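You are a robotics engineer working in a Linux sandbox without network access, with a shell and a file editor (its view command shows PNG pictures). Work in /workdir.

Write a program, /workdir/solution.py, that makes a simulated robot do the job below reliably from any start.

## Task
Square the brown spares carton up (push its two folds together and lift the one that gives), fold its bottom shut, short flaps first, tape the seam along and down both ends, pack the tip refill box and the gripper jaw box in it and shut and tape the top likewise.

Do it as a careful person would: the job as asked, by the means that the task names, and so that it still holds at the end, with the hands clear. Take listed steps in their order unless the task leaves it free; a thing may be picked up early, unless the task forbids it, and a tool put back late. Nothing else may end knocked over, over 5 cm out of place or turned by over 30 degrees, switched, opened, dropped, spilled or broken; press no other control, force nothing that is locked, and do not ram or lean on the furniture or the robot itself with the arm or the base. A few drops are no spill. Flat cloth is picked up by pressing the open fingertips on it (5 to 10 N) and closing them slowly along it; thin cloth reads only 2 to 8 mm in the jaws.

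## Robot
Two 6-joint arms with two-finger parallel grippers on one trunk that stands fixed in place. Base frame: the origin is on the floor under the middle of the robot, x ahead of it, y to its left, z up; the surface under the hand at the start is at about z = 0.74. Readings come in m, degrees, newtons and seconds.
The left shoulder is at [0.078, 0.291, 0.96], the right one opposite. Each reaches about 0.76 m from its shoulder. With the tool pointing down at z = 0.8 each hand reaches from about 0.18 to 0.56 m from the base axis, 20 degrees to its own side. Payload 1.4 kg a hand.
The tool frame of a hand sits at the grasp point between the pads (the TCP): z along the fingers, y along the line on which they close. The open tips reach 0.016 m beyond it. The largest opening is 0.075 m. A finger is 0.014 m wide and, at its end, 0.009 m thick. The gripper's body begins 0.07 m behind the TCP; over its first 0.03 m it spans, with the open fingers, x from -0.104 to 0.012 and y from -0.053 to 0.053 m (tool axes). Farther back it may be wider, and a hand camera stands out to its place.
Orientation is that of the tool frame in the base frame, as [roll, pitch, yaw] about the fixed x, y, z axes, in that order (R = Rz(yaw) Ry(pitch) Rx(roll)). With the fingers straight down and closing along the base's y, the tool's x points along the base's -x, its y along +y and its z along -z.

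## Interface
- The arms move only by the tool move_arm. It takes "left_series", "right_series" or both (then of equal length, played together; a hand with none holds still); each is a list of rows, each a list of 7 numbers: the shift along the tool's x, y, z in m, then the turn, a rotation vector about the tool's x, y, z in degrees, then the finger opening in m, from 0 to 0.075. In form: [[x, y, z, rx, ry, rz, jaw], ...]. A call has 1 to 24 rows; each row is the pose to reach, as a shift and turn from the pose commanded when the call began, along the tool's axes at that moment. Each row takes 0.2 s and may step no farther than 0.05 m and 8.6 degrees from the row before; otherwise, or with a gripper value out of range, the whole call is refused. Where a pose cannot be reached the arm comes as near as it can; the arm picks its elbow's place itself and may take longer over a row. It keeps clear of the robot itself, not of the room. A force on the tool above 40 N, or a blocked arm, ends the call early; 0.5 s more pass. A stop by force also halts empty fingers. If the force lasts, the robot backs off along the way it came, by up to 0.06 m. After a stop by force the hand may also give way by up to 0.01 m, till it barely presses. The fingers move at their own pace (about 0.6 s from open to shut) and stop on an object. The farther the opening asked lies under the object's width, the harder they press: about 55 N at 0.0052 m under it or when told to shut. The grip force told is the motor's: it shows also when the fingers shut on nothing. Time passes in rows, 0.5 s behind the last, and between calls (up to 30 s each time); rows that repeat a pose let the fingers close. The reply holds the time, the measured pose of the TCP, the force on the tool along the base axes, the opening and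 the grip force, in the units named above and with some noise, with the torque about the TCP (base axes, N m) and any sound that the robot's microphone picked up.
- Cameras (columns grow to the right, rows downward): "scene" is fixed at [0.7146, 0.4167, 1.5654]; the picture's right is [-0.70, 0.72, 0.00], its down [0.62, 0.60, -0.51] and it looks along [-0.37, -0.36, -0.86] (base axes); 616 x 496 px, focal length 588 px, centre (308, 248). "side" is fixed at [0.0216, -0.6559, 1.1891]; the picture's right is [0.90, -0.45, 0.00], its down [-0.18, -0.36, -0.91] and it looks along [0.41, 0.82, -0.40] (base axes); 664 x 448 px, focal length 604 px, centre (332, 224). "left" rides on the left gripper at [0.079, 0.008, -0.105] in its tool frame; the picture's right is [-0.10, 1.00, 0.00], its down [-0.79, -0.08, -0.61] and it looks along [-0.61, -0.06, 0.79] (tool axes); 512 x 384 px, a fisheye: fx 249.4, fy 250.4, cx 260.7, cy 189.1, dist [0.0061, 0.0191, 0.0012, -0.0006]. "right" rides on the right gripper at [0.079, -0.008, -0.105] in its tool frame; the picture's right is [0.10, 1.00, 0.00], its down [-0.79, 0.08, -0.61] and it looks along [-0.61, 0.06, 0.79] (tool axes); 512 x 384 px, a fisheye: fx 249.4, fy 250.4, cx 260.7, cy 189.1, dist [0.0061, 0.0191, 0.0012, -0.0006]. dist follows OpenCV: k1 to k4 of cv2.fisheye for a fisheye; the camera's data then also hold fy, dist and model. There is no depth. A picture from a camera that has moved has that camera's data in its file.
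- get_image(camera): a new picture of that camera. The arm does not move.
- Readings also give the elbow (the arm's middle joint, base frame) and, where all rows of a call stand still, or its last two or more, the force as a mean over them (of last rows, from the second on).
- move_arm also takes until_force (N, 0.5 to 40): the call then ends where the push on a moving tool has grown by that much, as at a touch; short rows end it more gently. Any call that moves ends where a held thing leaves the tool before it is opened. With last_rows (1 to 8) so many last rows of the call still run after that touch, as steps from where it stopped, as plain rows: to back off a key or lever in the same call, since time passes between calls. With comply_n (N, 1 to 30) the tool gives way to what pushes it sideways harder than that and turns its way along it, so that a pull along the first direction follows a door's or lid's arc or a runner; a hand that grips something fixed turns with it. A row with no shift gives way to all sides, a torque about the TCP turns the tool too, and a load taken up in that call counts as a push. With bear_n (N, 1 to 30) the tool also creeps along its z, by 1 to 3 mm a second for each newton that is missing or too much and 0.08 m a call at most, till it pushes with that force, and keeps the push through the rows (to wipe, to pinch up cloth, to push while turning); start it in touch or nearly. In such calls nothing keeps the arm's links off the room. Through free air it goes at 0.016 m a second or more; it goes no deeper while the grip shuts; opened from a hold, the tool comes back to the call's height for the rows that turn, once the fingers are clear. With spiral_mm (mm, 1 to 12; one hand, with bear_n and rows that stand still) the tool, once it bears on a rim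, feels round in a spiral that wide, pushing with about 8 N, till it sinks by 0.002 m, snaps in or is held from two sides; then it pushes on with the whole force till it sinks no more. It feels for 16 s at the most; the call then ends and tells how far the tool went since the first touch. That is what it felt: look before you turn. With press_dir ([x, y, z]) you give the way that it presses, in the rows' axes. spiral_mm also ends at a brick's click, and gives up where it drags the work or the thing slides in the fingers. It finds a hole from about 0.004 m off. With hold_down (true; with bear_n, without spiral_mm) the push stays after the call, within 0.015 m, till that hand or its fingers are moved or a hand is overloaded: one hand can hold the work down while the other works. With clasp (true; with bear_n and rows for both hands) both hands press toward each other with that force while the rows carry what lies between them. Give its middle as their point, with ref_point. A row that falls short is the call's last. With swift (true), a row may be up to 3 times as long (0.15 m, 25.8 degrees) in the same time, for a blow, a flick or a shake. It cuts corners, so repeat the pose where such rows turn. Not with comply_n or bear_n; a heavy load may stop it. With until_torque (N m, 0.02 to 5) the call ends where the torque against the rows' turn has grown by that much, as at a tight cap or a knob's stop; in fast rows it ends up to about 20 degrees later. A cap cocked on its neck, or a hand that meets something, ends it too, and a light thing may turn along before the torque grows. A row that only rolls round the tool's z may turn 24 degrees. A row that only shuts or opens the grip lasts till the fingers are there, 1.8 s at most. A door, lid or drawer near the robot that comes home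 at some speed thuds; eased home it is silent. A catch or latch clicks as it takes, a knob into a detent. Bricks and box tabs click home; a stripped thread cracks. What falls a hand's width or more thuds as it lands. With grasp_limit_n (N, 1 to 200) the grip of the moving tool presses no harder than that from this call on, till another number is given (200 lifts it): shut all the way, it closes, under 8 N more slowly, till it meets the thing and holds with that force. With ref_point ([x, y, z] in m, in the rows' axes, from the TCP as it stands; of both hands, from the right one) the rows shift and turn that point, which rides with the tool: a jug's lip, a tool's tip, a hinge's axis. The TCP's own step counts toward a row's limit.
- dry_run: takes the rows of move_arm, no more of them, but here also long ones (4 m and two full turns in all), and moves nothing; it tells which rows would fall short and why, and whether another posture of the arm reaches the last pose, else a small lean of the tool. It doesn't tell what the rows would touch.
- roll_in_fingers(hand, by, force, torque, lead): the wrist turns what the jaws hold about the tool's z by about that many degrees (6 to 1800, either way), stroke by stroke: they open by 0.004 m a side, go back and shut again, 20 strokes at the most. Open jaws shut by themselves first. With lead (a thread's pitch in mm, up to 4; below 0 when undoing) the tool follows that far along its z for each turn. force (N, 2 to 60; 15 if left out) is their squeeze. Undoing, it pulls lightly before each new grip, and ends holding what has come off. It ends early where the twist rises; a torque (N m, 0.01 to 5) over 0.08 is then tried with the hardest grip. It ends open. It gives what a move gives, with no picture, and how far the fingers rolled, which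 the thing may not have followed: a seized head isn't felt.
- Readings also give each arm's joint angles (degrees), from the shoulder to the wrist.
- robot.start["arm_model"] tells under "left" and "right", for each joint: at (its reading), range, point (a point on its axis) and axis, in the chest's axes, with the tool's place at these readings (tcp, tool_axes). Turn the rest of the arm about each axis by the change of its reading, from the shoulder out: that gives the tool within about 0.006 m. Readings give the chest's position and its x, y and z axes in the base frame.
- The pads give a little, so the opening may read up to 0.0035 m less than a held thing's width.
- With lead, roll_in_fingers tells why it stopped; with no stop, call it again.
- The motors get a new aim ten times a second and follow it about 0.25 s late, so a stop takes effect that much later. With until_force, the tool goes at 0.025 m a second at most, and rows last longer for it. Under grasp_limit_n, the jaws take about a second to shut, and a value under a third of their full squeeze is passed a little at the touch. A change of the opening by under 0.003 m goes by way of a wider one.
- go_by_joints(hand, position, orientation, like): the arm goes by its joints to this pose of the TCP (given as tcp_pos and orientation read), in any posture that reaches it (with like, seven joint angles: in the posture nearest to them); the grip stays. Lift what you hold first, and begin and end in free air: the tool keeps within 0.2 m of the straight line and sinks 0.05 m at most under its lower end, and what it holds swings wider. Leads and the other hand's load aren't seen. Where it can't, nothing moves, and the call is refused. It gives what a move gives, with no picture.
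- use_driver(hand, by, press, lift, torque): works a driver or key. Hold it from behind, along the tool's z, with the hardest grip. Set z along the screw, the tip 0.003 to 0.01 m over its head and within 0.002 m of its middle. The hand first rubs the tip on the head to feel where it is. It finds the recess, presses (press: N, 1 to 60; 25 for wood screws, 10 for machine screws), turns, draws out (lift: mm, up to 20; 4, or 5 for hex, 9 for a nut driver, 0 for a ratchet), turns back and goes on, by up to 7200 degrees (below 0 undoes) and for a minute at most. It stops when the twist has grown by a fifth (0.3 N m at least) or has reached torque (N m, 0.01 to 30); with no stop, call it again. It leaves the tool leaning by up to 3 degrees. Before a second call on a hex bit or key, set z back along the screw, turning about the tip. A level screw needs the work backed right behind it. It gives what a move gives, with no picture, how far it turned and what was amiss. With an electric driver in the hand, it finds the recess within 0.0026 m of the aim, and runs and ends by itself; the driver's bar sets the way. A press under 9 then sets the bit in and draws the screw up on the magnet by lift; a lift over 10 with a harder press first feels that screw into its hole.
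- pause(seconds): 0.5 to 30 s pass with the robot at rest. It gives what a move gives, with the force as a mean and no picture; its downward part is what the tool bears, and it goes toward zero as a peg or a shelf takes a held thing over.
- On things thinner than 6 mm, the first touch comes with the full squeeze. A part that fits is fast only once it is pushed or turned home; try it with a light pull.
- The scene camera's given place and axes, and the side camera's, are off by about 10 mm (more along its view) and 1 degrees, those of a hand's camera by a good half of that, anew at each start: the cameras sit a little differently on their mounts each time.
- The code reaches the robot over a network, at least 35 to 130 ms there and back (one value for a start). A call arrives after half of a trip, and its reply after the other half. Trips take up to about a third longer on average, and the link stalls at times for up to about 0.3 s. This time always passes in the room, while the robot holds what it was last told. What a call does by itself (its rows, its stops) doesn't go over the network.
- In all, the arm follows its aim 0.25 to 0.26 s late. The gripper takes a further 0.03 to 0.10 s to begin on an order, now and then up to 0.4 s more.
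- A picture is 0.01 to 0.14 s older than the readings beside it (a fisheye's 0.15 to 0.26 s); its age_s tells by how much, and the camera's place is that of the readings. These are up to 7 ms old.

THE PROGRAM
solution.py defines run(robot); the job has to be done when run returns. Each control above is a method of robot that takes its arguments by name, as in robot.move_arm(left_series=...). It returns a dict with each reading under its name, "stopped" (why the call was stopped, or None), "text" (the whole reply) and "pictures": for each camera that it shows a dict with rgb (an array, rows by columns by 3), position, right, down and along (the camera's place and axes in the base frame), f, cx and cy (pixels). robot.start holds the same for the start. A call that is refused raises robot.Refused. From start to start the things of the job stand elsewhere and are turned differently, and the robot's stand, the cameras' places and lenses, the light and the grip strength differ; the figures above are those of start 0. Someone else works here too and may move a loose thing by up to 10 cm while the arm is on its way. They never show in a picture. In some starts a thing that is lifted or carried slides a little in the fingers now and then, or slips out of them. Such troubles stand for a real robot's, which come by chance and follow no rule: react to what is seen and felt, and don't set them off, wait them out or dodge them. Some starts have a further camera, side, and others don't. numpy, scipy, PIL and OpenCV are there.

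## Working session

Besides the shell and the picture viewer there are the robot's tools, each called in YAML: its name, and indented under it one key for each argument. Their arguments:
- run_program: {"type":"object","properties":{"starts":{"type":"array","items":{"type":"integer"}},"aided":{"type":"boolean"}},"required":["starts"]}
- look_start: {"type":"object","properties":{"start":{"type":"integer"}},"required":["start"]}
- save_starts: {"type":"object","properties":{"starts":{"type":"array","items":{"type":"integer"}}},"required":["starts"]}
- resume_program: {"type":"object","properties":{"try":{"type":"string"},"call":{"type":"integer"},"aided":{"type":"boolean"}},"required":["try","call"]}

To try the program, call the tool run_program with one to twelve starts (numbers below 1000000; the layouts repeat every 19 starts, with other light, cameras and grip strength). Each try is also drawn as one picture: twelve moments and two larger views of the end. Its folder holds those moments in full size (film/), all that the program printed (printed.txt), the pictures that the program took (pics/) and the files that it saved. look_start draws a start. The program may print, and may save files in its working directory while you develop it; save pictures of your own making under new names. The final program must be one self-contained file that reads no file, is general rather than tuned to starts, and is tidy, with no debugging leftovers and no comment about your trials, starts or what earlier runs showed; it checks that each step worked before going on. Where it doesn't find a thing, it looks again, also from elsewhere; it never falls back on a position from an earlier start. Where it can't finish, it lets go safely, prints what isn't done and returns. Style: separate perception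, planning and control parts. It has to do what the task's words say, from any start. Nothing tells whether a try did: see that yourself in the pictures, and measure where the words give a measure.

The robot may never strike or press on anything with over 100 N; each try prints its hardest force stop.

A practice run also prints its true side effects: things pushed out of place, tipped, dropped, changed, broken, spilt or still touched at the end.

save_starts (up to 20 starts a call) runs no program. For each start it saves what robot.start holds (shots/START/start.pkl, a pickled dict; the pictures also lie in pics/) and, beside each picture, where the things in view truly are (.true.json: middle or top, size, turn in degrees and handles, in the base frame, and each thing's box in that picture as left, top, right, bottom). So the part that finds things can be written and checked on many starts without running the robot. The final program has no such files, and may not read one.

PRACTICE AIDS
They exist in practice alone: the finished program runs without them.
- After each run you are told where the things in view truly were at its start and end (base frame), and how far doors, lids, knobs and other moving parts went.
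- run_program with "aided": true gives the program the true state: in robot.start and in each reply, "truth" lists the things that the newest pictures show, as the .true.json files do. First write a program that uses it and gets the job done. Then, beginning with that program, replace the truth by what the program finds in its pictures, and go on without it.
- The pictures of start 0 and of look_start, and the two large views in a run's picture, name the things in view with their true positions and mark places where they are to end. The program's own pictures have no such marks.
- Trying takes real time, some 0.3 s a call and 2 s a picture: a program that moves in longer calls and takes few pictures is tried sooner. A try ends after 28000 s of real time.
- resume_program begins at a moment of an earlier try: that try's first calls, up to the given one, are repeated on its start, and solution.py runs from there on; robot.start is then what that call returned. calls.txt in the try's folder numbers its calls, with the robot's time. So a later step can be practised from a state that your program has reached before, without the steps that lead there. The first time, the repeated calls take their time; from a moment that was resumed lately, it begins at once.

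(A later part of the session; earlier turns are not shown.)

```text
truly, parts that move: brown spares carton back bottom flap turns from 90 (shut) to 0 (open) degrees: 0 at the start, 0 to 90.5 on the way, 90 at the end; brown spares carton back wall turns from 90 (shut) to 0 (open) degrees: 178 at the start, 45 to 178 on the way, 91.5 at the end; brown spares carton right bottom flap turns from 90 (shut) to 0 (open) degrees: -0 at the start, -0 to 160.7 on the way, 89.7 at the end; brown spares carton right wall turns from 90 (shut) to 0 (open) degrees: 2 at the start, 2 to 135 on the way, 88.5 at the end; brown spares carton left top flap turns from 90 (shut) to 0 (open) degrees: 0 at the start, -45.6 to 133.6 on the way, 90 at the end; brown spares carton front top flap turns from 90 (shut) to 0 (open) degrees: 0 at the start, -1.9 to 90.4 on the way, 90.3 at the end; brown spares carton back top flap turns from 90 (shut) to 0 (open) degrees: 0 at the start, -0.3 to 90.3 on the way, 89.5 at the end; brown spares carton left wall turns from 90 (shut) to 0 (open) degrees: 2 at the start, 2 to 135 on the way, 88.5 at the end
The carton is packed, shut and taped.

start 101: the program ran to its end; ended at 1139 s after 663 calls; force stops 0; side effects: none; picture: runs/095_start101/film.png
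truly, at the start (base frame, m): brown spares carton middle [0.315, 0.13, 0.742], turned -102.0 degrees; tip refill box middle [0.46, 0.464, 0.761], turned -58.0 degrees; brown spares carton inside top [0.272, 0.139, 0.813], turned -102.0 degrees; gripper jaw box middle [0.447, -0.165, 0.758], turned 159.0 degrees; blue tape gun middle [0.28, -0.279, 0.769], turned -82.0 degrees; brown spares carton right top flap middle [0.361, -0.058, 0.744], turned to -0.0 degrees (shut 90.0, open 0.0); brown spares carton right wall middle [0.28, -0.041, 0.744], turned to 2.0 degrees (shut 90.0, open 0.0); brown spares carton back top flap middle [0.372, -0.024, 0.751], turned to 0.0 degrees (shut 90.0, open 0.0); brown spares carton back wall middle [0.287, -0.007, 0.751], turned to 178.0 degrees (shut 90.0, open 0.0); brown spares carton right bottom flap middle [0.199, -0.024, 0.744], turned to -0.0 degrees (shut 90.0, open 0.0); brown spares carton back bottom flap middle [0.202, 0.011, 0.751], turned to 0.0 degrees (shut 90.0, open 0.0); drive bar middle [0.285, 1.025, 0.761], turned -90.0 degrees
truly, at the end (base frame, m): brown spares carton middle [0.443, 0.032, 0.792], turned -33.0 degrees; tip refill box middle [0.36, -0.052, 0.768], turned 147.0 degrees; brown spares carton inside top [0.404, -0.029, 0.748], turned -33.0 degrees; gripper jaw box middle [0.401, 0.012, 0.765], turned -31.0 degrees; blue tape gun middle [0.28, -0.279, 0.769], turned -80.0 degrees; brown spares carton back top flap middle [0.387, -0.061, 0.843], turned to 90.3 degrees (shut 90.0, open 0.0); brown spares carton back wall middle [0.368, -0.091, 0.792], turned to 91.5 degrees (shut 90.0, open 0.0); brown spares carton right top flap middle [0.465, -0.069, 0.836], turned to 95.0 degrees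 (shut 90.0, open 0.0); brown spares carton left top flap middle [0.346, 0.01, 0.839], turned to 90.0 degrees (shut 90.0, open 0.0); brown spares carton left wall middle [0.316, 0.028, 0.792], turned to 88.5 degrees (shut 90.0, open 0.0); brown spares carton right wall middle [0.495, -0.088, 0.792], turned to 88.5 degrees (shut 90.0, open 0.0); brown spares carton front top flap middle [0.424, 0.002, 0.843], turned to 90.3 degrees (shut 90.0, open 0.0); brown spares carton left bottom flap middle [0.346, 0.01, 0.745], turned to 89.7 degrees (shut 90.0, open 0.0)
truly, parts that move: brown spares carton right top flap turns from 90 (shut) to 0 (open) degrees: -0 at the start, -41.7 to 160.3 on the way, 95 at the end; brown spares carton right wall turns from 90 (shut) to 0 (open) degrees: 2 at the start, 2 to 135 on the way, 88.5 at the end; brown spares carton back top flap turns from 90 (shut) to 0 (open) degrees: 0 at the start, 0 to 90.6 on the way, 90.3 at the end; brown spares carton back wall turns from 90 (shut) to 0 (open) degrees: 178 at the start, 45 to 178 on the way, 91.5 at the end; brown spares carton right bottom flap turns from 90 (shut) to 0 (open) degrees: -0 at the start, -0 to 159.8 on the way, 89.7 at the end; brown spares carton back bottom flap turns from 90 (shut) to 0 (open) degrees: 0 at the start, -0.8 to 90.5 on the way, 90 at the end; brown spares carton left bottom flap turns from 90 (shut) to 0 (open) degrees: 0 at the start, 0 to 160.1 on the way, 89.7 at the end; brown spares carton left wall turns from 90 (shut) to 0 (open) degrees: 2 at the start, 2 to 135 on the way, 88.5 at the end
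The carton is packed, shut and taped.

start 102: the program ran to its end; ended at 1149 s after 681 calls; force stops 0; side effects: none; picture: runs/095_start102/film.png
truly, at the start (base frame, m): brown spares carton middle [0.396, 0.151, 0.742], turned -95.0 degrees; tip refill box middle [0.388, 0.368, 0.761], turned 81.0 degrees; brown spares carton inside top [0.352, 0.155, 0.813], turned -95.0 degrees; gripper jaw box middle [0.451, -0.188, 0.758], turned -69.0 degrees; brown spares carton back bottom flap middle [0.297, 0.02, 0.751], turned to 0.0 degrees (shut 90.0, open 0.0); brown spares carton right wall middle [0.38, -0.024, 0.744], turned to 2.0 degrees (shut 90.0, open 0.0); brown spares carton back wall middle [0.383, 0.012, 0.751], turned to 178.0 degrees (shut 90.0, open 0.0); brown spares carton left bottom flap middle [0.317, 0.194, 0.748], turned to 0.0 degrees (shut 90.0, open 0.0); brown spares carton front bottom flap middle [0.31, 0.159, 0.742], turned to 0.0 degrees (shut 90.0, open 0.0); brown spares carton left wall middle [0.399, 0.186, 0.748], turned to 2.0 degrees (shut 90.0, open 0.0); brown spares carton right top flap middle [0.462, -0.031, 0.744], turned to -0.0 degrees (shut 90.0, open 0.0); brown spares carton back top flap middle [0.469, 0.003, 0.751], turned to 0.0 degrees (shut 90.0, open 0.0); blue tape gun middle [0.28, -0.279, 0.769], turned -82.0 degrees; brown spares carton left top flap middle [0.481, 0.178, 0.748], turned to 0.0 degrees (shut 90.0, open 0.0); brown spares carton front top flap middle [0.482, 0.143, 0.742], turned to 0.0 degrees (shut 90.0, open 0.0); leaflet middle [0.669, 0.179, 0.873], turned -80.0 degrees
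truly, at the end (base frame, m): brown spares carton middle [0.473, 0.03, 0.792], turned -34.0 degrees; tip refill box middle [0.391, -0.053, 0.768], turned -34.0 degrees; brown spares carton inside top [0.433, -0.03, 0.748], turned -34.0 degrees; gripper jaw box middle [0.434, 0.001, 0.765], turned -37.0 degrees; blue tape gun middle [0.282, -0.282, 0.769], turned -84.0 degrees; brown spares carton back top flap middle [0.416, -0.062, 0.843], turned to 90.3 degrees (shut 90.0, open 0.0); brown spares carton back wall middle [0.396, -0.092, 0.792], turned to 91.5 degrees (shut 90.0, open 0.0); brown spares carton right top flap middle [0.494, -0.071, 0.836], turned to 95.2 degrees (shut 90.0, open 0.0); brown spares carton left top flap middle [0.376, 0.009, 0.839], turned to 90.0 degrees (shut 90.0, open 0.0); brown spares carton left wall middle [0.346, 0.028, 0.792], turned to 88.5 degrees (shut 90.0, open 0.0); brown spares carton front top flap middle [0.453, 0.0, 0.843], turned to 90.3 degrees (shut 90.0, open 0.0); brown spares carton right wall middle [0.523, -0.09, 0.792], turned to 88.5 degrees (shut 90.0, open 0.0); brown spares carton back bottom flap middle [0.416, -0.062, 0.742], turned to 90.0 degrees (shut 90.0, open 0.0); brown spares carton left bottom flap middle [0.376, 0.009, 0.745], turned to 89.7 degrees (shut 90.0, open 0.0); brown spares carton front bottom flap middle [0.453, 0.0, 0.742], turned to 90.0 degrees (shut 90.0, open 0.0); leaflet middle [0.669, 0.179, 0.873], turned -80.0 degrees
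truly, parts that move: brown spares carton back bottom flap turns from 90 (shut) to 0 (open) degrees: 0 at the start, -1.1 to 90.5 on the way, 90 at the end; brown spares carton right wall turns from 90 (shut) to 0 (open) degrees: 2 at the start, 2 to 135 on the way, 88.5 at the end; brown spares carton back wall turns from 90 (shut) to 0 (open) degrees: 178 at the start, 45 to 178 on the way, 91.5 at the end; brown spares carton left bottom flap turns from 90 (shut) to 0 (open) degrees: 0 at the start, 0 to 160.5 on the way, 89.7 at the end; brown spares carton front bottom flap turns from 90 (shut) to 0 (open) degrees: 0 at the start, 0 to 90.6 on the way, 90 at the end; brown spares carton left wall turns from 90 (shut) to 0 (open) degrees: 2 at the start, 2 to 135 on the way, 88.5 at the end; brown spares carton right top flap turns from 90 (shut) to 0 (open) degrees: -0 at the start, -41.6 to 160.2 on the way, 95.2 at the end; brown spares carton back top flap turns from 90 (shut) to 0 (open) degrees: 0 at the start, -0.6 to 90.6 on the way, 90.3 at the end
The carton is packed, shut and taped.

start 103: the program ran to its end; ended at 1339 s after 761 calls; force stops 0; side effects: none; picture: runs/095_start103/film.png
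truly, at the start (base frame, m): brown spares carton middle [0.428, -0.026, 0.742], turned -57.0 degrees; tip refill box middle [0.516, 0.189, 0.761], turned -163.0 degrees; brown spares carton inside top [0.39, -0.05, 0.813], turned -57.0 degrees; gripper jaw box middle [0.71, -0.278, 0.758], turned -119.0 degrees; blue tape gun middle [0.38, -0.429, 0.769], turned -82.0 degrees; brown spares carton right bottom flap middle [0.452, -0.218, 0.744], turned to -0.0 degrees (shut 90.0, open 0.0); brown spares carton back bottom flap middle [0.43, -0.191, 0.751], turned to 0.0 degrees (shut 90.0, open 0.0)
truly, at the end (base frame, m): brown spares carton middle [0.454, 0.034, 0.792], turned -33.0 degrees; tip refill box middle [0.368, -0.048, 0.768], turned 147.0 degrees; brown spares carton inside top [0.415, -0.026, 0.748], turned -33.0 degrees; gripper jaw box middle [0.416, 0.003, 0.765], turned -31.0 degrees; blue tape gun middle [0.381, -0.434, 0.769], turned -84.0 degrees; brown spares carton back top flap middle [0.398, -0.059, 0.843], turned to 90.0 degrees (shut 90.0, open 0.0); brown spares carton back wall middle [0.379, -0.089, 0.792], turned to 91.5 degrees (shut 90.0, open 0.0); brown spares carton right top flap middle [0.476, -0.067, 0.836], turned to 95.3 degrees (shut 90.0, open 0.0); brown spares carton left top flap middle [0.357, 0.012, 0.839], turned to 90.0 degrees (shut 90.0, open 0.0); brown spares carton left wall middle [0.326, 0.03, 0.792], turned to 88.5 degrees (shut 90.0, open 0.0); brown spares carton right wall middle [0.506, -0.085, 0.792], turned to 88.5 degrees (shut 90.0, open 0.0); brown spares carton front top flap middle [0.434, 0.004, 0.843], turned to 90.3 degrees (shut 90.0, open 0.0); brown spares carton back bottom flap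 middle [0.398, -0.059, 0.742], turned to 90.0 degrees (shut 90.0, open 0.0); brown spares carton right bottom flap middle [0.476, -0.067, 0.745], turned to 89.7 degrees (shut 90.0, open 0.0); brown spares carton left bottom flap middle [0.357, 0.012, 0.745], turned to 89.7 degrees (shut 90.0, open 0.0); brown spares carton front bottom flap middle [0.434, 0.004, 0.742], turned to 90.0 degrees (shut 90.0, open 0.0)
truly, parts that move: brown spares carton right bottom flap turns from 90 (shut) to 0 (open) degrees: -0 at the start, -0 to 160.1 on the way, 89.7 at the end; brown spares carton back bottom flap turns from 90 (shut) to 0 (open) degrees: 0 at the start, -1 to 90.5 on the way, 90 at the end; brown spares carton left bottom flap turns from 90 (shut) to 0 (open) degrees: 0 at the start, 0 to 160.2 on the way, 89.7 at the end; brown spares carton left wall turns from 90 (shut) to 0 (open) degrees: 2 at the start, 2 to 135 on the way, 88.5 at the end; brown spares carton front bottom flap turns from 90 (shut) to 0 (open) degrees: 0 at the start, -1.2 to 90.5 on the way, 90 at the end; brown spares carton left top flap turns from 90 (shut) to 0 (open) degrees: 0 at the start, -46 to 133.6 on the way, 90 at the end; brown spares carton front top flap turns from 90 (shut) to 0 (open) degrees: 0 at the start, -2 to 90.4 on the way, 90.3 at the end; brown spares carton back wall turns from 90 (shut) to 0 (open) degrees: 178 at the start, 45 to 178 on the way, 91.5 at the end
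The carton is packed, shut and taped.

start 104: the program ran to its end; ended at 1196 s after 705 calls; force stops 0; side effects: none; picture: runs/095_start104/film.png
truly, at the start (base frame, m): brown spares carton middle [0.377, 0.124, 0.742], turned -63.0 degrees; tip refill box middle [0.427, 0.354, 0.761], turned -7.0 degrees; brown spares carton inside top [0.337, 0.103, 0.813], turned -63.0 degrees; gripper jaw box middle [0.452, -0.199, 0.758], turned 6.0 degrees; brown spares carton back bottom flap middle [0.364, -0.04, 0.751], turned to 0.0 degrees (shut 90.0, open 0.0); brown spares carton right bottom flap middle [0.384, -0.07, 0.744], turned to -0.0 degrees (shut 90.0, open 0.0); brown spares carton front bottom flap middle [0.3, 0.084, 0.742], turned to 0.0 degrees (shut 90.0, open 0.0); brown spares carton left bottom flap middle [0.287, 0.117, 0.748], turned to 0.0 degrees (shut 90.0, open 0.0); brown spares carton back wall middle [0.441, -0.001, 0.751], turned to 178.0 degrees (shut 90.0, open 0.0); brown spares carton right wall middle [0.457, -0.032, 0.744], turned to 2.0 degrees (shut 90.0, open 0.0); brown spares carton left wall middle [0.36, 0.155, 0.748], turned to 2.0 degrees (shut 90.0, open 0.0); brown spares carton back top flap middle [0.518, 0.039, 0.751], turned to 0.0 degrees (shut 90.0, open 0.0); brown spares carton right top flap middle [0.53, 0.006, 0.744], turned to -0.0 degrees (shut 90.0, open 0.0); brown spares carton front top flap middle [0.453, 0.163, 0.742], turned to 0.0 degrees (shut 90.0, open 0.0); brown spares carton left top flap middle [0.434, 0.193, 0.748], turned to 0.0 degrees (shut 90.0, open 0.0); blue tape gun middle [0.28, -0.329, 0.769], turned -82.0 degrees
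truly, at the end (base frame, m): brown spares carton middle [0.463, 0.025, 0.792], turned -35.0 degrees; tip refill box middle [0.377, -0.056, 0.768], turned -34.0 degrees; brown spares carton inside top [0.423, -0.034, 0.748], turned -35.0 degrees; gripper jaw box middle [0.425, -0.006, 0.765], turned 144.0 degrees; blue tape gun middle [0.283, -0.331, 0.769], turned -82.0 degrees; brown spares carton back top flap middle [0.405, -0.066, 0.843], turned to 90.3 degrees (shut 90.0, open 0.0); brown spares carton back wall middle [0.385, -0.096, 0.792], turned to 91.6 degrees (shut 90.0, open 0.0); brown spares carton right top flap middle [0.482, -0.077, 0.836], turned to 95.2 degrees (shut 90.0, open 0.0); brown spares carton left top flap middle [0.366, 0.006, 0.839], turned to 90.0 degrees (shut 90.0, open 0.0); brown spares carton left wall middle [0.336, 0.025, 0.792], turned to 88.4 degrees (shut 90.0, open 0.0); brown spares carton right wall middle [0.512, -0.096, 0.792], turned to 88.5 degrees (shut 90.0, open 0.0); brown spares carton front top flap middle [0.443, -0.005, 0.843], turned to 90.4 degrees (shut 90.0, open 0.0); brown spares carton back bottom flap middle [0.405, -0.066, 0.742], turned to 90.0 degrees (shut 90.0, open 0.0); brown spares carton right bottom flap middle [0.482, -0.077, 0.745], turned to 89.7 degrees (shut 90.0, open 0.0); brown spares carton left bottom flap middle [0.366, 0.006, 0.745], turned to 89.7 degrees (shut 90.0, open 0.0); brown spares carton front bottom flap middle [0.443, -0.005, 0.742], turned to 90.0 degrees (shut 90.0, open 0.0)
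truly, parts that move: brown spares carton back bottom flap turns from 90 (shut) to 0 (open) degrees: 0 at the start, -0.8 to 90.5 on the way, 90 at the end; brown spares carton right bottom flap turns from 90 (shut) to 0 (open) degrees: -0 at the start, -0 to 159.9 on the way, 89.7 at the end; brown spares carton front bottom flap turns from 90 (shut) to 0 (open) degrees: 0 at the start, 0 to 90.5 on the way, 90 at the end; brown spares carton left bottom flap turns from 90 (shut) to 0 (open) degrees: 0 at the start, 0 to 160.1 on the way, 89.7 at the end; brown spares carton back wall turns from 90 (shut) to 0 (open) degrees: 178 at the start, 45 to 178 on the way, 91.6 at the end; brown spares carton right wall turns from 90 (shut) to 0 (open) degrees: 2 at the start, 2 to 135 on the way, 88.5 at the end; brown spares carton left wall turns from 90 (shut) to 0 (open) degrees: 2 at the start, 2 to 135 on the way, 88.4 at the end; brown spares carton back top flap turns from 90 (shut) to 0 (open) degrees: 0 at the start, -0.3 to 90.6 on the way, 90.3 at the end
The carton is packed, shut and taped.

start 105: the program ran to its end; ended at 1238 s after 729 calls; force stops 0; side effects: none; picture: runs/095_start105/film.png
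truly, at the start (base frame, m): brown spares carton middle [0.363, -0.002, 0.742], turned -59.0 degrees; tip refill box middle [0.391, 0.257, 0.761], turned -16.0 degrees; brown spares carton inside top [0.325, -0.025, 0.813], turned -59.0 degrees; gripper jaw box middle [0.579, -0.369, 0.758], turned -167.0 degrees; brown spares carton left wall middle [0.345, 0.029, 0.748], turned to 2.0 degrees (shut 90.0, open 0.0); blue tape gun middle [0.33, -0.379, 0.769], turned -82.0 degrees; brown spares carton left top flap middle [0.416, 0.071, 0.748], turned to 0.0 degrees (shut 90.0, open 0.0); brown spares carton left bottom flap middle [0.274, -0.014, 0.748], turned to 0.0 degrees (shut 90.0, open 0.0); brown spares carton front top flap middle [0.437, 0.043, 0.742], turned to 0.0 degrees (shut 90.0, open 0.0); brown spares carton front bottom flap middle [0.289, -0.046, 0.742], turned to 0.0 degrees (shut 90.0, open 0.0); brown spares carton back wall middle [0.435, -0.121, 0.751], turned to 178.0 degrees (shut 90.0, open 0.0); brown spares carton back top flap middle [0.509, -0.077, 0.751], turned to 0.0 degrees (shut 90.0, open 0.0); brown spares carton back bottom flap middle [0.362, -0.166, 0.751], turned to 0.0 degrees (shut 90.0, open 0.0); brown spares carton right bottom flap middle [0.383, -0.194, 0.744], turned to -0.0 degrees (shut 90.0, open 0.0); leaflet middle [0.713, -0.047, 0.873], turned -97.0 degrees
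truly, at the end (base frame, m): brown spares carton middle [0.467, 0.024, 0.792], turned -34.0 degrees; tip refill box middle [0.386, -0.044, 0.768], turned -34.0 degrees; brown spares carton inside top [0.427, -0.035, 0.748], turned -34.0 degrees; gripper jaw box middle [0.423, -0.004, 0.765], turned -34.0 degrees; blue tape gun middle [0.324, -0.389, 0.769], turned -84.0 degrees; brown spares carton back top flap middle [0.41, -0.067, 0.843], turned to 90.2 degrees (shut 90.0, open 0.0); brown spares carton back wall middle [0.39, -0.097, 0.792], turned to 91.5 degrees (shut 90.0, open 0.0); brown spares carton left top flap middle [0.37, 0.004, 0.839], turned to 90.0 degrees (shut 90.0, open 0.0); brown spares carton right top flap middle [0.487, -0.077, 0.836], turned to 95.8 degrees (shut 90.0, open 0.0); brown spares carton left wall middle [0.34, 0.023, 0.792], turned to 88.5 degrees (shut 90.0, open 0.0); brown spares carton right wall middle [0.517, -0.096, 0.792], turned to 88.5 degrees (shut 90.0, open 0.0); brown spares carton front top flap middle [0.447, -0.005, 0.843], turned to 90.3 degrees (shut 90.0, open 0.0); brown spares carton back bottom flap middle [0.41, -0.067, 0.742], turned to 90.0 degrees (shut 90.0, open 0.0); brown spares carton left bottom flap middle [0.37, 0.004, 0.745], turned to 89.7 degrees (shut 90.0, open 0.0); brown spares carton front bottom flap middle [0.447, -0.005, 0.742], turned to 90.0 degrees (shut 90.0, open 0.0)
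truly, parts that move: brown spares carton left wall turns from 90 (shut) to 0 (open) degrees: 2 at the start, 2 to 135 on the way, 88.5 at the end; brown spares carton left top flap turns from 90 (shut) to 0 (open) degrees: 0 at the start, -38.3 to 133.5 on the way, 90 at the end; brown spares carton left bottom flap turns from 90 (shut) to 0 (open) degrees: 0 at the start, 0 to 160.1 on the way, 89.7 at the end; brown spares carton front top flap turns from 90 (shut) to 0 (open) degrees: 0 at the start, -1 to 90.4 on the way, 90.3 at the end; brown spares carton front bottom flap turns from 90 (shut) to 0 (open) degrees: 0 at the start, -0.5 to 90.6 on the way, 90 at the end; brown spares carton back wall turns from 90 (shut) to 0 (open) degrees: 178 at the start, 45 to 178 on the way, 91.5 at the end; brown spares carton back top flap turns from 90 (shut) to 0 (open) degrees: 0 at the start, -2.3 to 90.5 on the way, 90.2 at the end; brown spares carton back bottom flap turns from 90 (shut) to 0 (open) degrees: 0 at the start, -0.8 to 90.5 on the way, 90 at the end
A step was interrupted: stopped in row 3 (left hand): the held thing left the tool; the commanded pose is now the measured one.
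A step was interrupted: stopped in row 9 (right hand): the held thing left the tool; the commanded pose is now the measured one.
The carton is packed, shut and taped.

start 106: the program ran to its end; ended at 1221 s after 734 calls; force stops 0; side effects: none; picture: runs/095_start106/film.png
truly, at the start (base frame, m): brown spares carton middle [0.447, 0.057, 0.742], turned -122.0 degrees; tip refill box middle [0.516, 0.3, 0.761], turned -117.0 degrees; brown spares carton inside top [0.409, 0.081, 0.813], turned -122.0 degrees; gripper jaw box middle [0.582, -0.341, 0.758], turned 148.0 degrees; blue tape gun middle [0.33, -0.379, 0.769], turned -82.0 degrees; brown spares carton right top flap middle [0.423, -0.135, 0.744], turned to -0.0 degrees (shut 90.0, open 0.0)
truly, at the end (base frame, m): brown spares carton middle [0.458, 0.015, 0.792], turned -33.0 degrees; tip refill box middle [0.373, -0.068, 0.768], turned 147.0 degrees; brown spares carton inside top [0.418, -0.045, 0.748], turned -33.0 degrees; gripper jaw box middle [0.418, -0.018, 0.765], turned -34.0 degrees; blue tape gun middle [0.332, -0.381, 0.769], turned -85.0 degrees; brown spares carton back top flap middle [0.401, -0.077, 0.843], turned to 90.2 degrees (shut 90.0, open 0.0); brown spares carton back wall middle [0.381, -0.107, 0.792], turned to 91.5 degrees (shut 90.0, open 0.0); brown spares carton right top flap middle [0.479, -0.086, 0.836], turned to 94.9 degrees (shut 90.0, open 0.0); brown spares carton left top flap middle [0.361, -0.006, 0.839], turned to 90.0 degrees (shut 90.0, open 0.0); brown spares carton left wall middle [0.33, 0.013, 0.792], turned to 88.5 degrees (shut 90.0, open 0.0); brown spares carton front top flap middle [0.438, -0.015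, 0.843], turned to 90.3 degrees (shut 90.0, open 0.0); brown spares carton right wall middle [0.509, -0.105, 0.792], turned to 88.5 degrees (shut 90.0, open 0.0); brown spares carton back bottom flap middle [0.401, -0.077, 0.742], turned to 90.0 degrees (shut 90.0, open 0.0); brown spares carton right bottom flap middle [0.479, -0.086, 0.745], turned to 89.7 degrees (shut 90.0, open 0.0); brown spares carton left bottom flap middle [0.361, -0.006, 0.745], turned to 89.7 degrees (shut 90.0, open 0.0); brown spares carton front bottom flap middle [0.438, -0.015, 0.742], turned to 90.0 degrees (shut 90.0, open 0.0)
truly, parts that move: brown spares carton right top flap turns from 90 (shut) to 0 (open) degrees: -0 at the start, -46.6 to 159.8 on the way, 94.9 at the end; brown spares carton back bottom flap turns from 90 (shut) to 0 (open) degrees: 0 at the start, -1.4 to 90.5 on the way, 90 at the end; brown spares carton front bottom flap turns from 90 (shut) to 0 (open) degrees: 0 at the start, 0 to 90.5 on the way, 90 at the end; brown spares carton left bottom flap turns from 90 (shut) to 0 (open) degrees: 0 at the start, 0 to 160.3 on the way, 89.7 at the end; brown spares carton right bottom flap turns from 90 (shut) to 0 (open) degrees: -0 at the start, -0 to 160.2 on the way, 89.7 at the end; brown spares carton back wall turns from 90 (shut) to 0 (open) degrees: 178 at the start, 45 to 178 on the way, 91.5 at the end; brown spares carton left wall turns from 90 (shut) to 0 (open) degrees: 2 at the start, 2 to 135 on the way, 88.5 at the end; brown spares carton right wall turns from 90 (shut) to 0 (open) degrees: 2 at the start, 2 to 135 on the way, 88.5 at the end
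The carton is packed, shut and taped.

start 107: the program ran to its end; ended at 1144 s after 666 calls; force stops 0; side effects: none; picture: runs/095_start107/film.png
truly, at the start (base frame, m): brown spares carton middle [0.374, 0.122, 0.742], turned -86.0 degrees; tip refill box middle [0.488, 0.367, 0.761], turned -111.0 degrees; brown spares carton inside top [0.33, 0.119, 0.813], turned -86.0 degrees; gripper jaw box middle [0.467, -0.25, 0.758], turned 139.0 degrees; blue tape gun middle [0.28, -0.329, 0.769], turned -82.0 degrees; brown spares carton left wall middle [0.372, 0.157, 0.748], turned to 2.0 degrees (shut 90.0, open 0.0); brown spares carton left top flap middle [0.454, 0.164, 0.748], turned to 0.0 degrees (shut 90.0, open 0.0); brown spares carton left bottom flap middle [0.29, 0.151, 0.748], turned to 0.0 degrees (shut 90.0, open 0.0); brown spares carton front top flap middle [0.461, 0.129, 0.742], turned to 0.0 degrees (shut 90.0, open 0.0); brown spares carton front bottom flap middle [0.288, 0.116, 0.742], turned to 0.0 degrees (shut 90.0, open 0.0); brown spares carton back wall middle [0.385, -0.017, 0.751], turned to 178.0 degrees (shut 90.0, open 0.0); brown spares carton back top flap middle [0.471, -0.011, 0.751], turned to 0.0 degrees (shut 90.0, open 0.0); brown spares carton back bottom flap middle [0.299, -0.024, 0.751], turned to 0.0 degrees (shut 90.0, open 0.0); brown spares carton right wall middle [0.388, -0.052, 0.744], turned to 2.0 degrees (shut 90.0, open 0.0); brown spares carton right top flap middle [0.47, -0.046, 0.744], turned to -0.0 degrees (shut 90.0, open 0.0); brown spares carton right bottom flap middle [0.306, -0.059, 0.744], turned to -0.0 degrees (shut 90.0, open 0.0)
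truly, at the end (base frame, m): brown spares carton middle [0.463, 0.016, 0.792], turned -36.0 degrees; tip refill box middle [0.38, -0.066, 0.768], turned 145.0 degrees; brown spares carton inside top [0.421, -0.042, 0.748], turned -36.0 degrees; gripper jaw box middle [0.423, -0.012, 0.765], turned -39.0 degrees; blue tape gun middle [0.282, -0.329, 0.769], turned -81.0 degrees; brown spares carton back top flap middle [0.403, -0.074, 0.843], turned to 89.6 degrees (shut 90.0, open 0.0); brown spares carton back wall middle [0.382, -0.103, 0.792], turned to 91.5 degrees (shut 90.0, open 0.0); brown spares carton right top flap middle [0.48, -0.086, 0.836], turned to 94.8 degrees (shut 90.0, open 0.0); brown spares carton left top flap middle [0.365, -0.001, 0.839], turned to 90.0 degrees (shut 90.0, open 0.0); brown spares carton left wall middle [0.336, 0.019, 0.792], turned to 88.5 degrees (shut 90.0, open 0.0); brown spares carton right wall middle [0.51, -0.106, 0.792], turned to 88.5 degrees (shut 90.0, open 0.0); brown spares carton front top flap middle [0.442, -0.013, 0.843], turned to 90.3 degrees (shut 90.0, open 0.0); brown spares carton back bottom flap middle [0.403, -0.074, 0.742], turned to 90.0 degrees (shut 90.0, open 0.0); brown spares carton left bottom flap middle [0.365, -0.001, 0.745], turned to 89.7 degrees (shut 90.0, open 0.0); brown spares carton front bottom flap middle [0.442, -0.013, 0.742], turned to 90.0 degrees (shut 90.0, open 0.0)
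truly, parts that move: brown spares carton left wall turns from 90 (shut) to 0 (open) degrees: 2 at the start, 2 to 135 on the way, 88.5 at the end; brown spares carton left top flap turns from 90 (shut) to 0 (open) degrees: 0 at the start, -38.6 to 133.5 on the way, 90 at the end; brown spares carton left bottom flap turns from 90 (shut) to 0 (open) degrees: 0 at the start, 0 to 160 on the way, 89.7 at the end; brown spares carton front top flap turns from 90 (shut) to 0 (open) degrees: 0 at the start, -1.2 to 90.4 on the way, 90.3 at the end; brown spares carton front bottom flap turns from 90 (shut) to 0 (open) degrees: 0 at the start, -0.3 to 90.6 on the way, 90 at the end; brown spares carton back wall turns from 90 (shut) to 0 (open) degrees: 178 at the start, 45 to 178 on the way, 91.5 at the end; brown spares carton back top flap turns from 90 (shut) to 0 (open) degrees: 0 at the start, -0.5 to 90.3 on the way, 89.6 at the end; brown spares carton back bottom flap turns from 90 (shut) to 0 (open) degrees: 0 at the start, -0.5 to 90.5 on the way, 90 at the end
The carton is packed, shut and taped.

start 108: the program ran to its end; ended at 1288 s after 763 calls; force stops 0; side effects: none; picture: runs/095_start108/film.png
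truly, at the start (base frame, m): brown spares carton middle [0.38, 0.008, 0.742], turned -101.0 degrees; tip refill box middle [0.41, 0.324, 0.761], turned -34.0 degrees; brown spares carton inside top [0.336, 0.016, 0.813], turned -101.0 degrees; gripper jaw box middle [0.485, -0.34, 0.758], turned 105.0 degrees; brown spares carton back bottom flap middle [0.268, -0.113, 0.751], turned to 0.0 degrees (shut 90.0, open 0.0); brown spares carton back wall middle [0.352, -0.129, 0.751], turned to 178.0 degrees (shut 90.0, open 0.0); brown spares carton left bottom flap middle [0.306, 0.058, 0.748], turned to 0.0 degrees (shut 90.0, open 0.0); brown spares carton front bottom flap middle [0.295, 0.025, 0.742], turned to 0.0 degrees (shut 90.0, open 0.0); brown spares carton left wall middle [0.387, 0.042, 0.748], turned to 2.0 degrees (shut 90.0, open 0.0); brown spares carton back top flap middle [0.437, -0.146, 0.751], turned to 0.0 degrees (shut 90.0, open 0.0); brown spares carton left top flap middle [0.468, 0.026, 0.748], turned to 0.0 degrees (shut 90.0, open 0.0); brown spares carton front top flap middle [0.465, -0.009, 0.742], turned to 0.0 degrees (shut 90.0, open 0.0); blue tape gun middle [0.28, -0.429, 0.769], turned -82.0 degrees; leaflet middle [0.676, -0.084, 0.873], turned -97.0 degrees
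truly, at the end (base frame, m): brown spares carton middle [0.456, 0.019, 0.792], turned -33.0 degrees; tip refill box middle [0.373, -0.064, 0.768], turned -33.0 degrees; brown spares carton inside top [0.416, -0.041, 0.748], turned -33.0 degrees; gripper jaw box middle [0.417, -0.006, 0.765], turned -33.0 degrees; blue tape gun middle [0.278, -0.441, 0.769], turned -81.0 degrees; brown spares carton back top flap middle [0.399, -0.073, 0.843], turned to 89.7 degrees (shut 90.0, open 0.0); brown spares carton back wall middle [0.38, -0.103, 0.792], turned to 91.5 degrees (shut 90.0, open 0.0); brown spares carton right top flap middle [0.477, -0.082, 0.836], turned to 95.1 degrees (shut 90.0, open 0.0); brown spares carton left top flap middle [0.359, -0.002, 0.839], turned to 90.0 degrees (shut 90.0, open 0.0); brown spares carton left wall middle [0.329, 0.017, 0.792], turned to 88.5 degrees (shut 90.0, open 0.0); brown spares carton front top flap middle [0.436, -0.011, 0.843], turned to 90.3 degrees (shut 90.0, open 0.0); brown spares carton right wall middle [0.507, -0.101, 0.792], turned to 88.5 degrees (shut 90.0, open 0.0); brown spares carton back bottom flap middle [0.399, -0.073, 0.742], turned to 90.0 degrees (shut 90.0, open 0.0); brown spares carton left bottom flap middle [0.359, -0.002, 0.745], turned to 89.7 degrees (shut 90.0, open 0.0); brown spares carton front bottom flap middle [0.436, -0.011, 0.742], turned to 90.0 degrees (shut 90.0, open 0.0)
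truly, parts that move: brown spares carton back bottom flap turns from 90 (shut) to 0 (open) degrees: 0 at the start, -1.4 to 90.5 on the way, 90 at the end; brown spares carton back wall turns from 90 (shut) to 0 (open) degrees: 178 at the start, 45 to 178 on the way, 91.5 at the end; brown spares carton left bottom flap turns from 90 (shut) to 0 (open) degrees: 0 at the start, 0 to 160.1 on the way, 89.7 at the end; brown spares carton front bottom flap turns from 90 (shut) to 0 (open) degrees: 0 at the start, -2.2 to 90.5 on the way, 90 at the end; brown spares carton left wall turns from 90 (shut) to 0 (open) degrees: 2 at the start, 2 to 135 on the way, 88.5 at the end; brown spares carton back top flap turns from 90 (shut) to 0 (open) degrees: 0 at the start, -0.4 to 90 on the way, 89.7 at the end; brown spares carton left top flap turns from 90 (shut) to 0 (open) degrees: 0 at the start, -45.5 to 133.6 on the way, 90 at the end; brown spares carton front top flap turns from 90 (shut) to 0 (open) degrees: 0 at the start, -2.3 to 90.4 on the way, 90.3 at the end
A step was interrupted: stopped in row 8 (left hand): the held thing left the tool; the commanded pose is now the measured one.
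The carton is packed, shut and taped.
```

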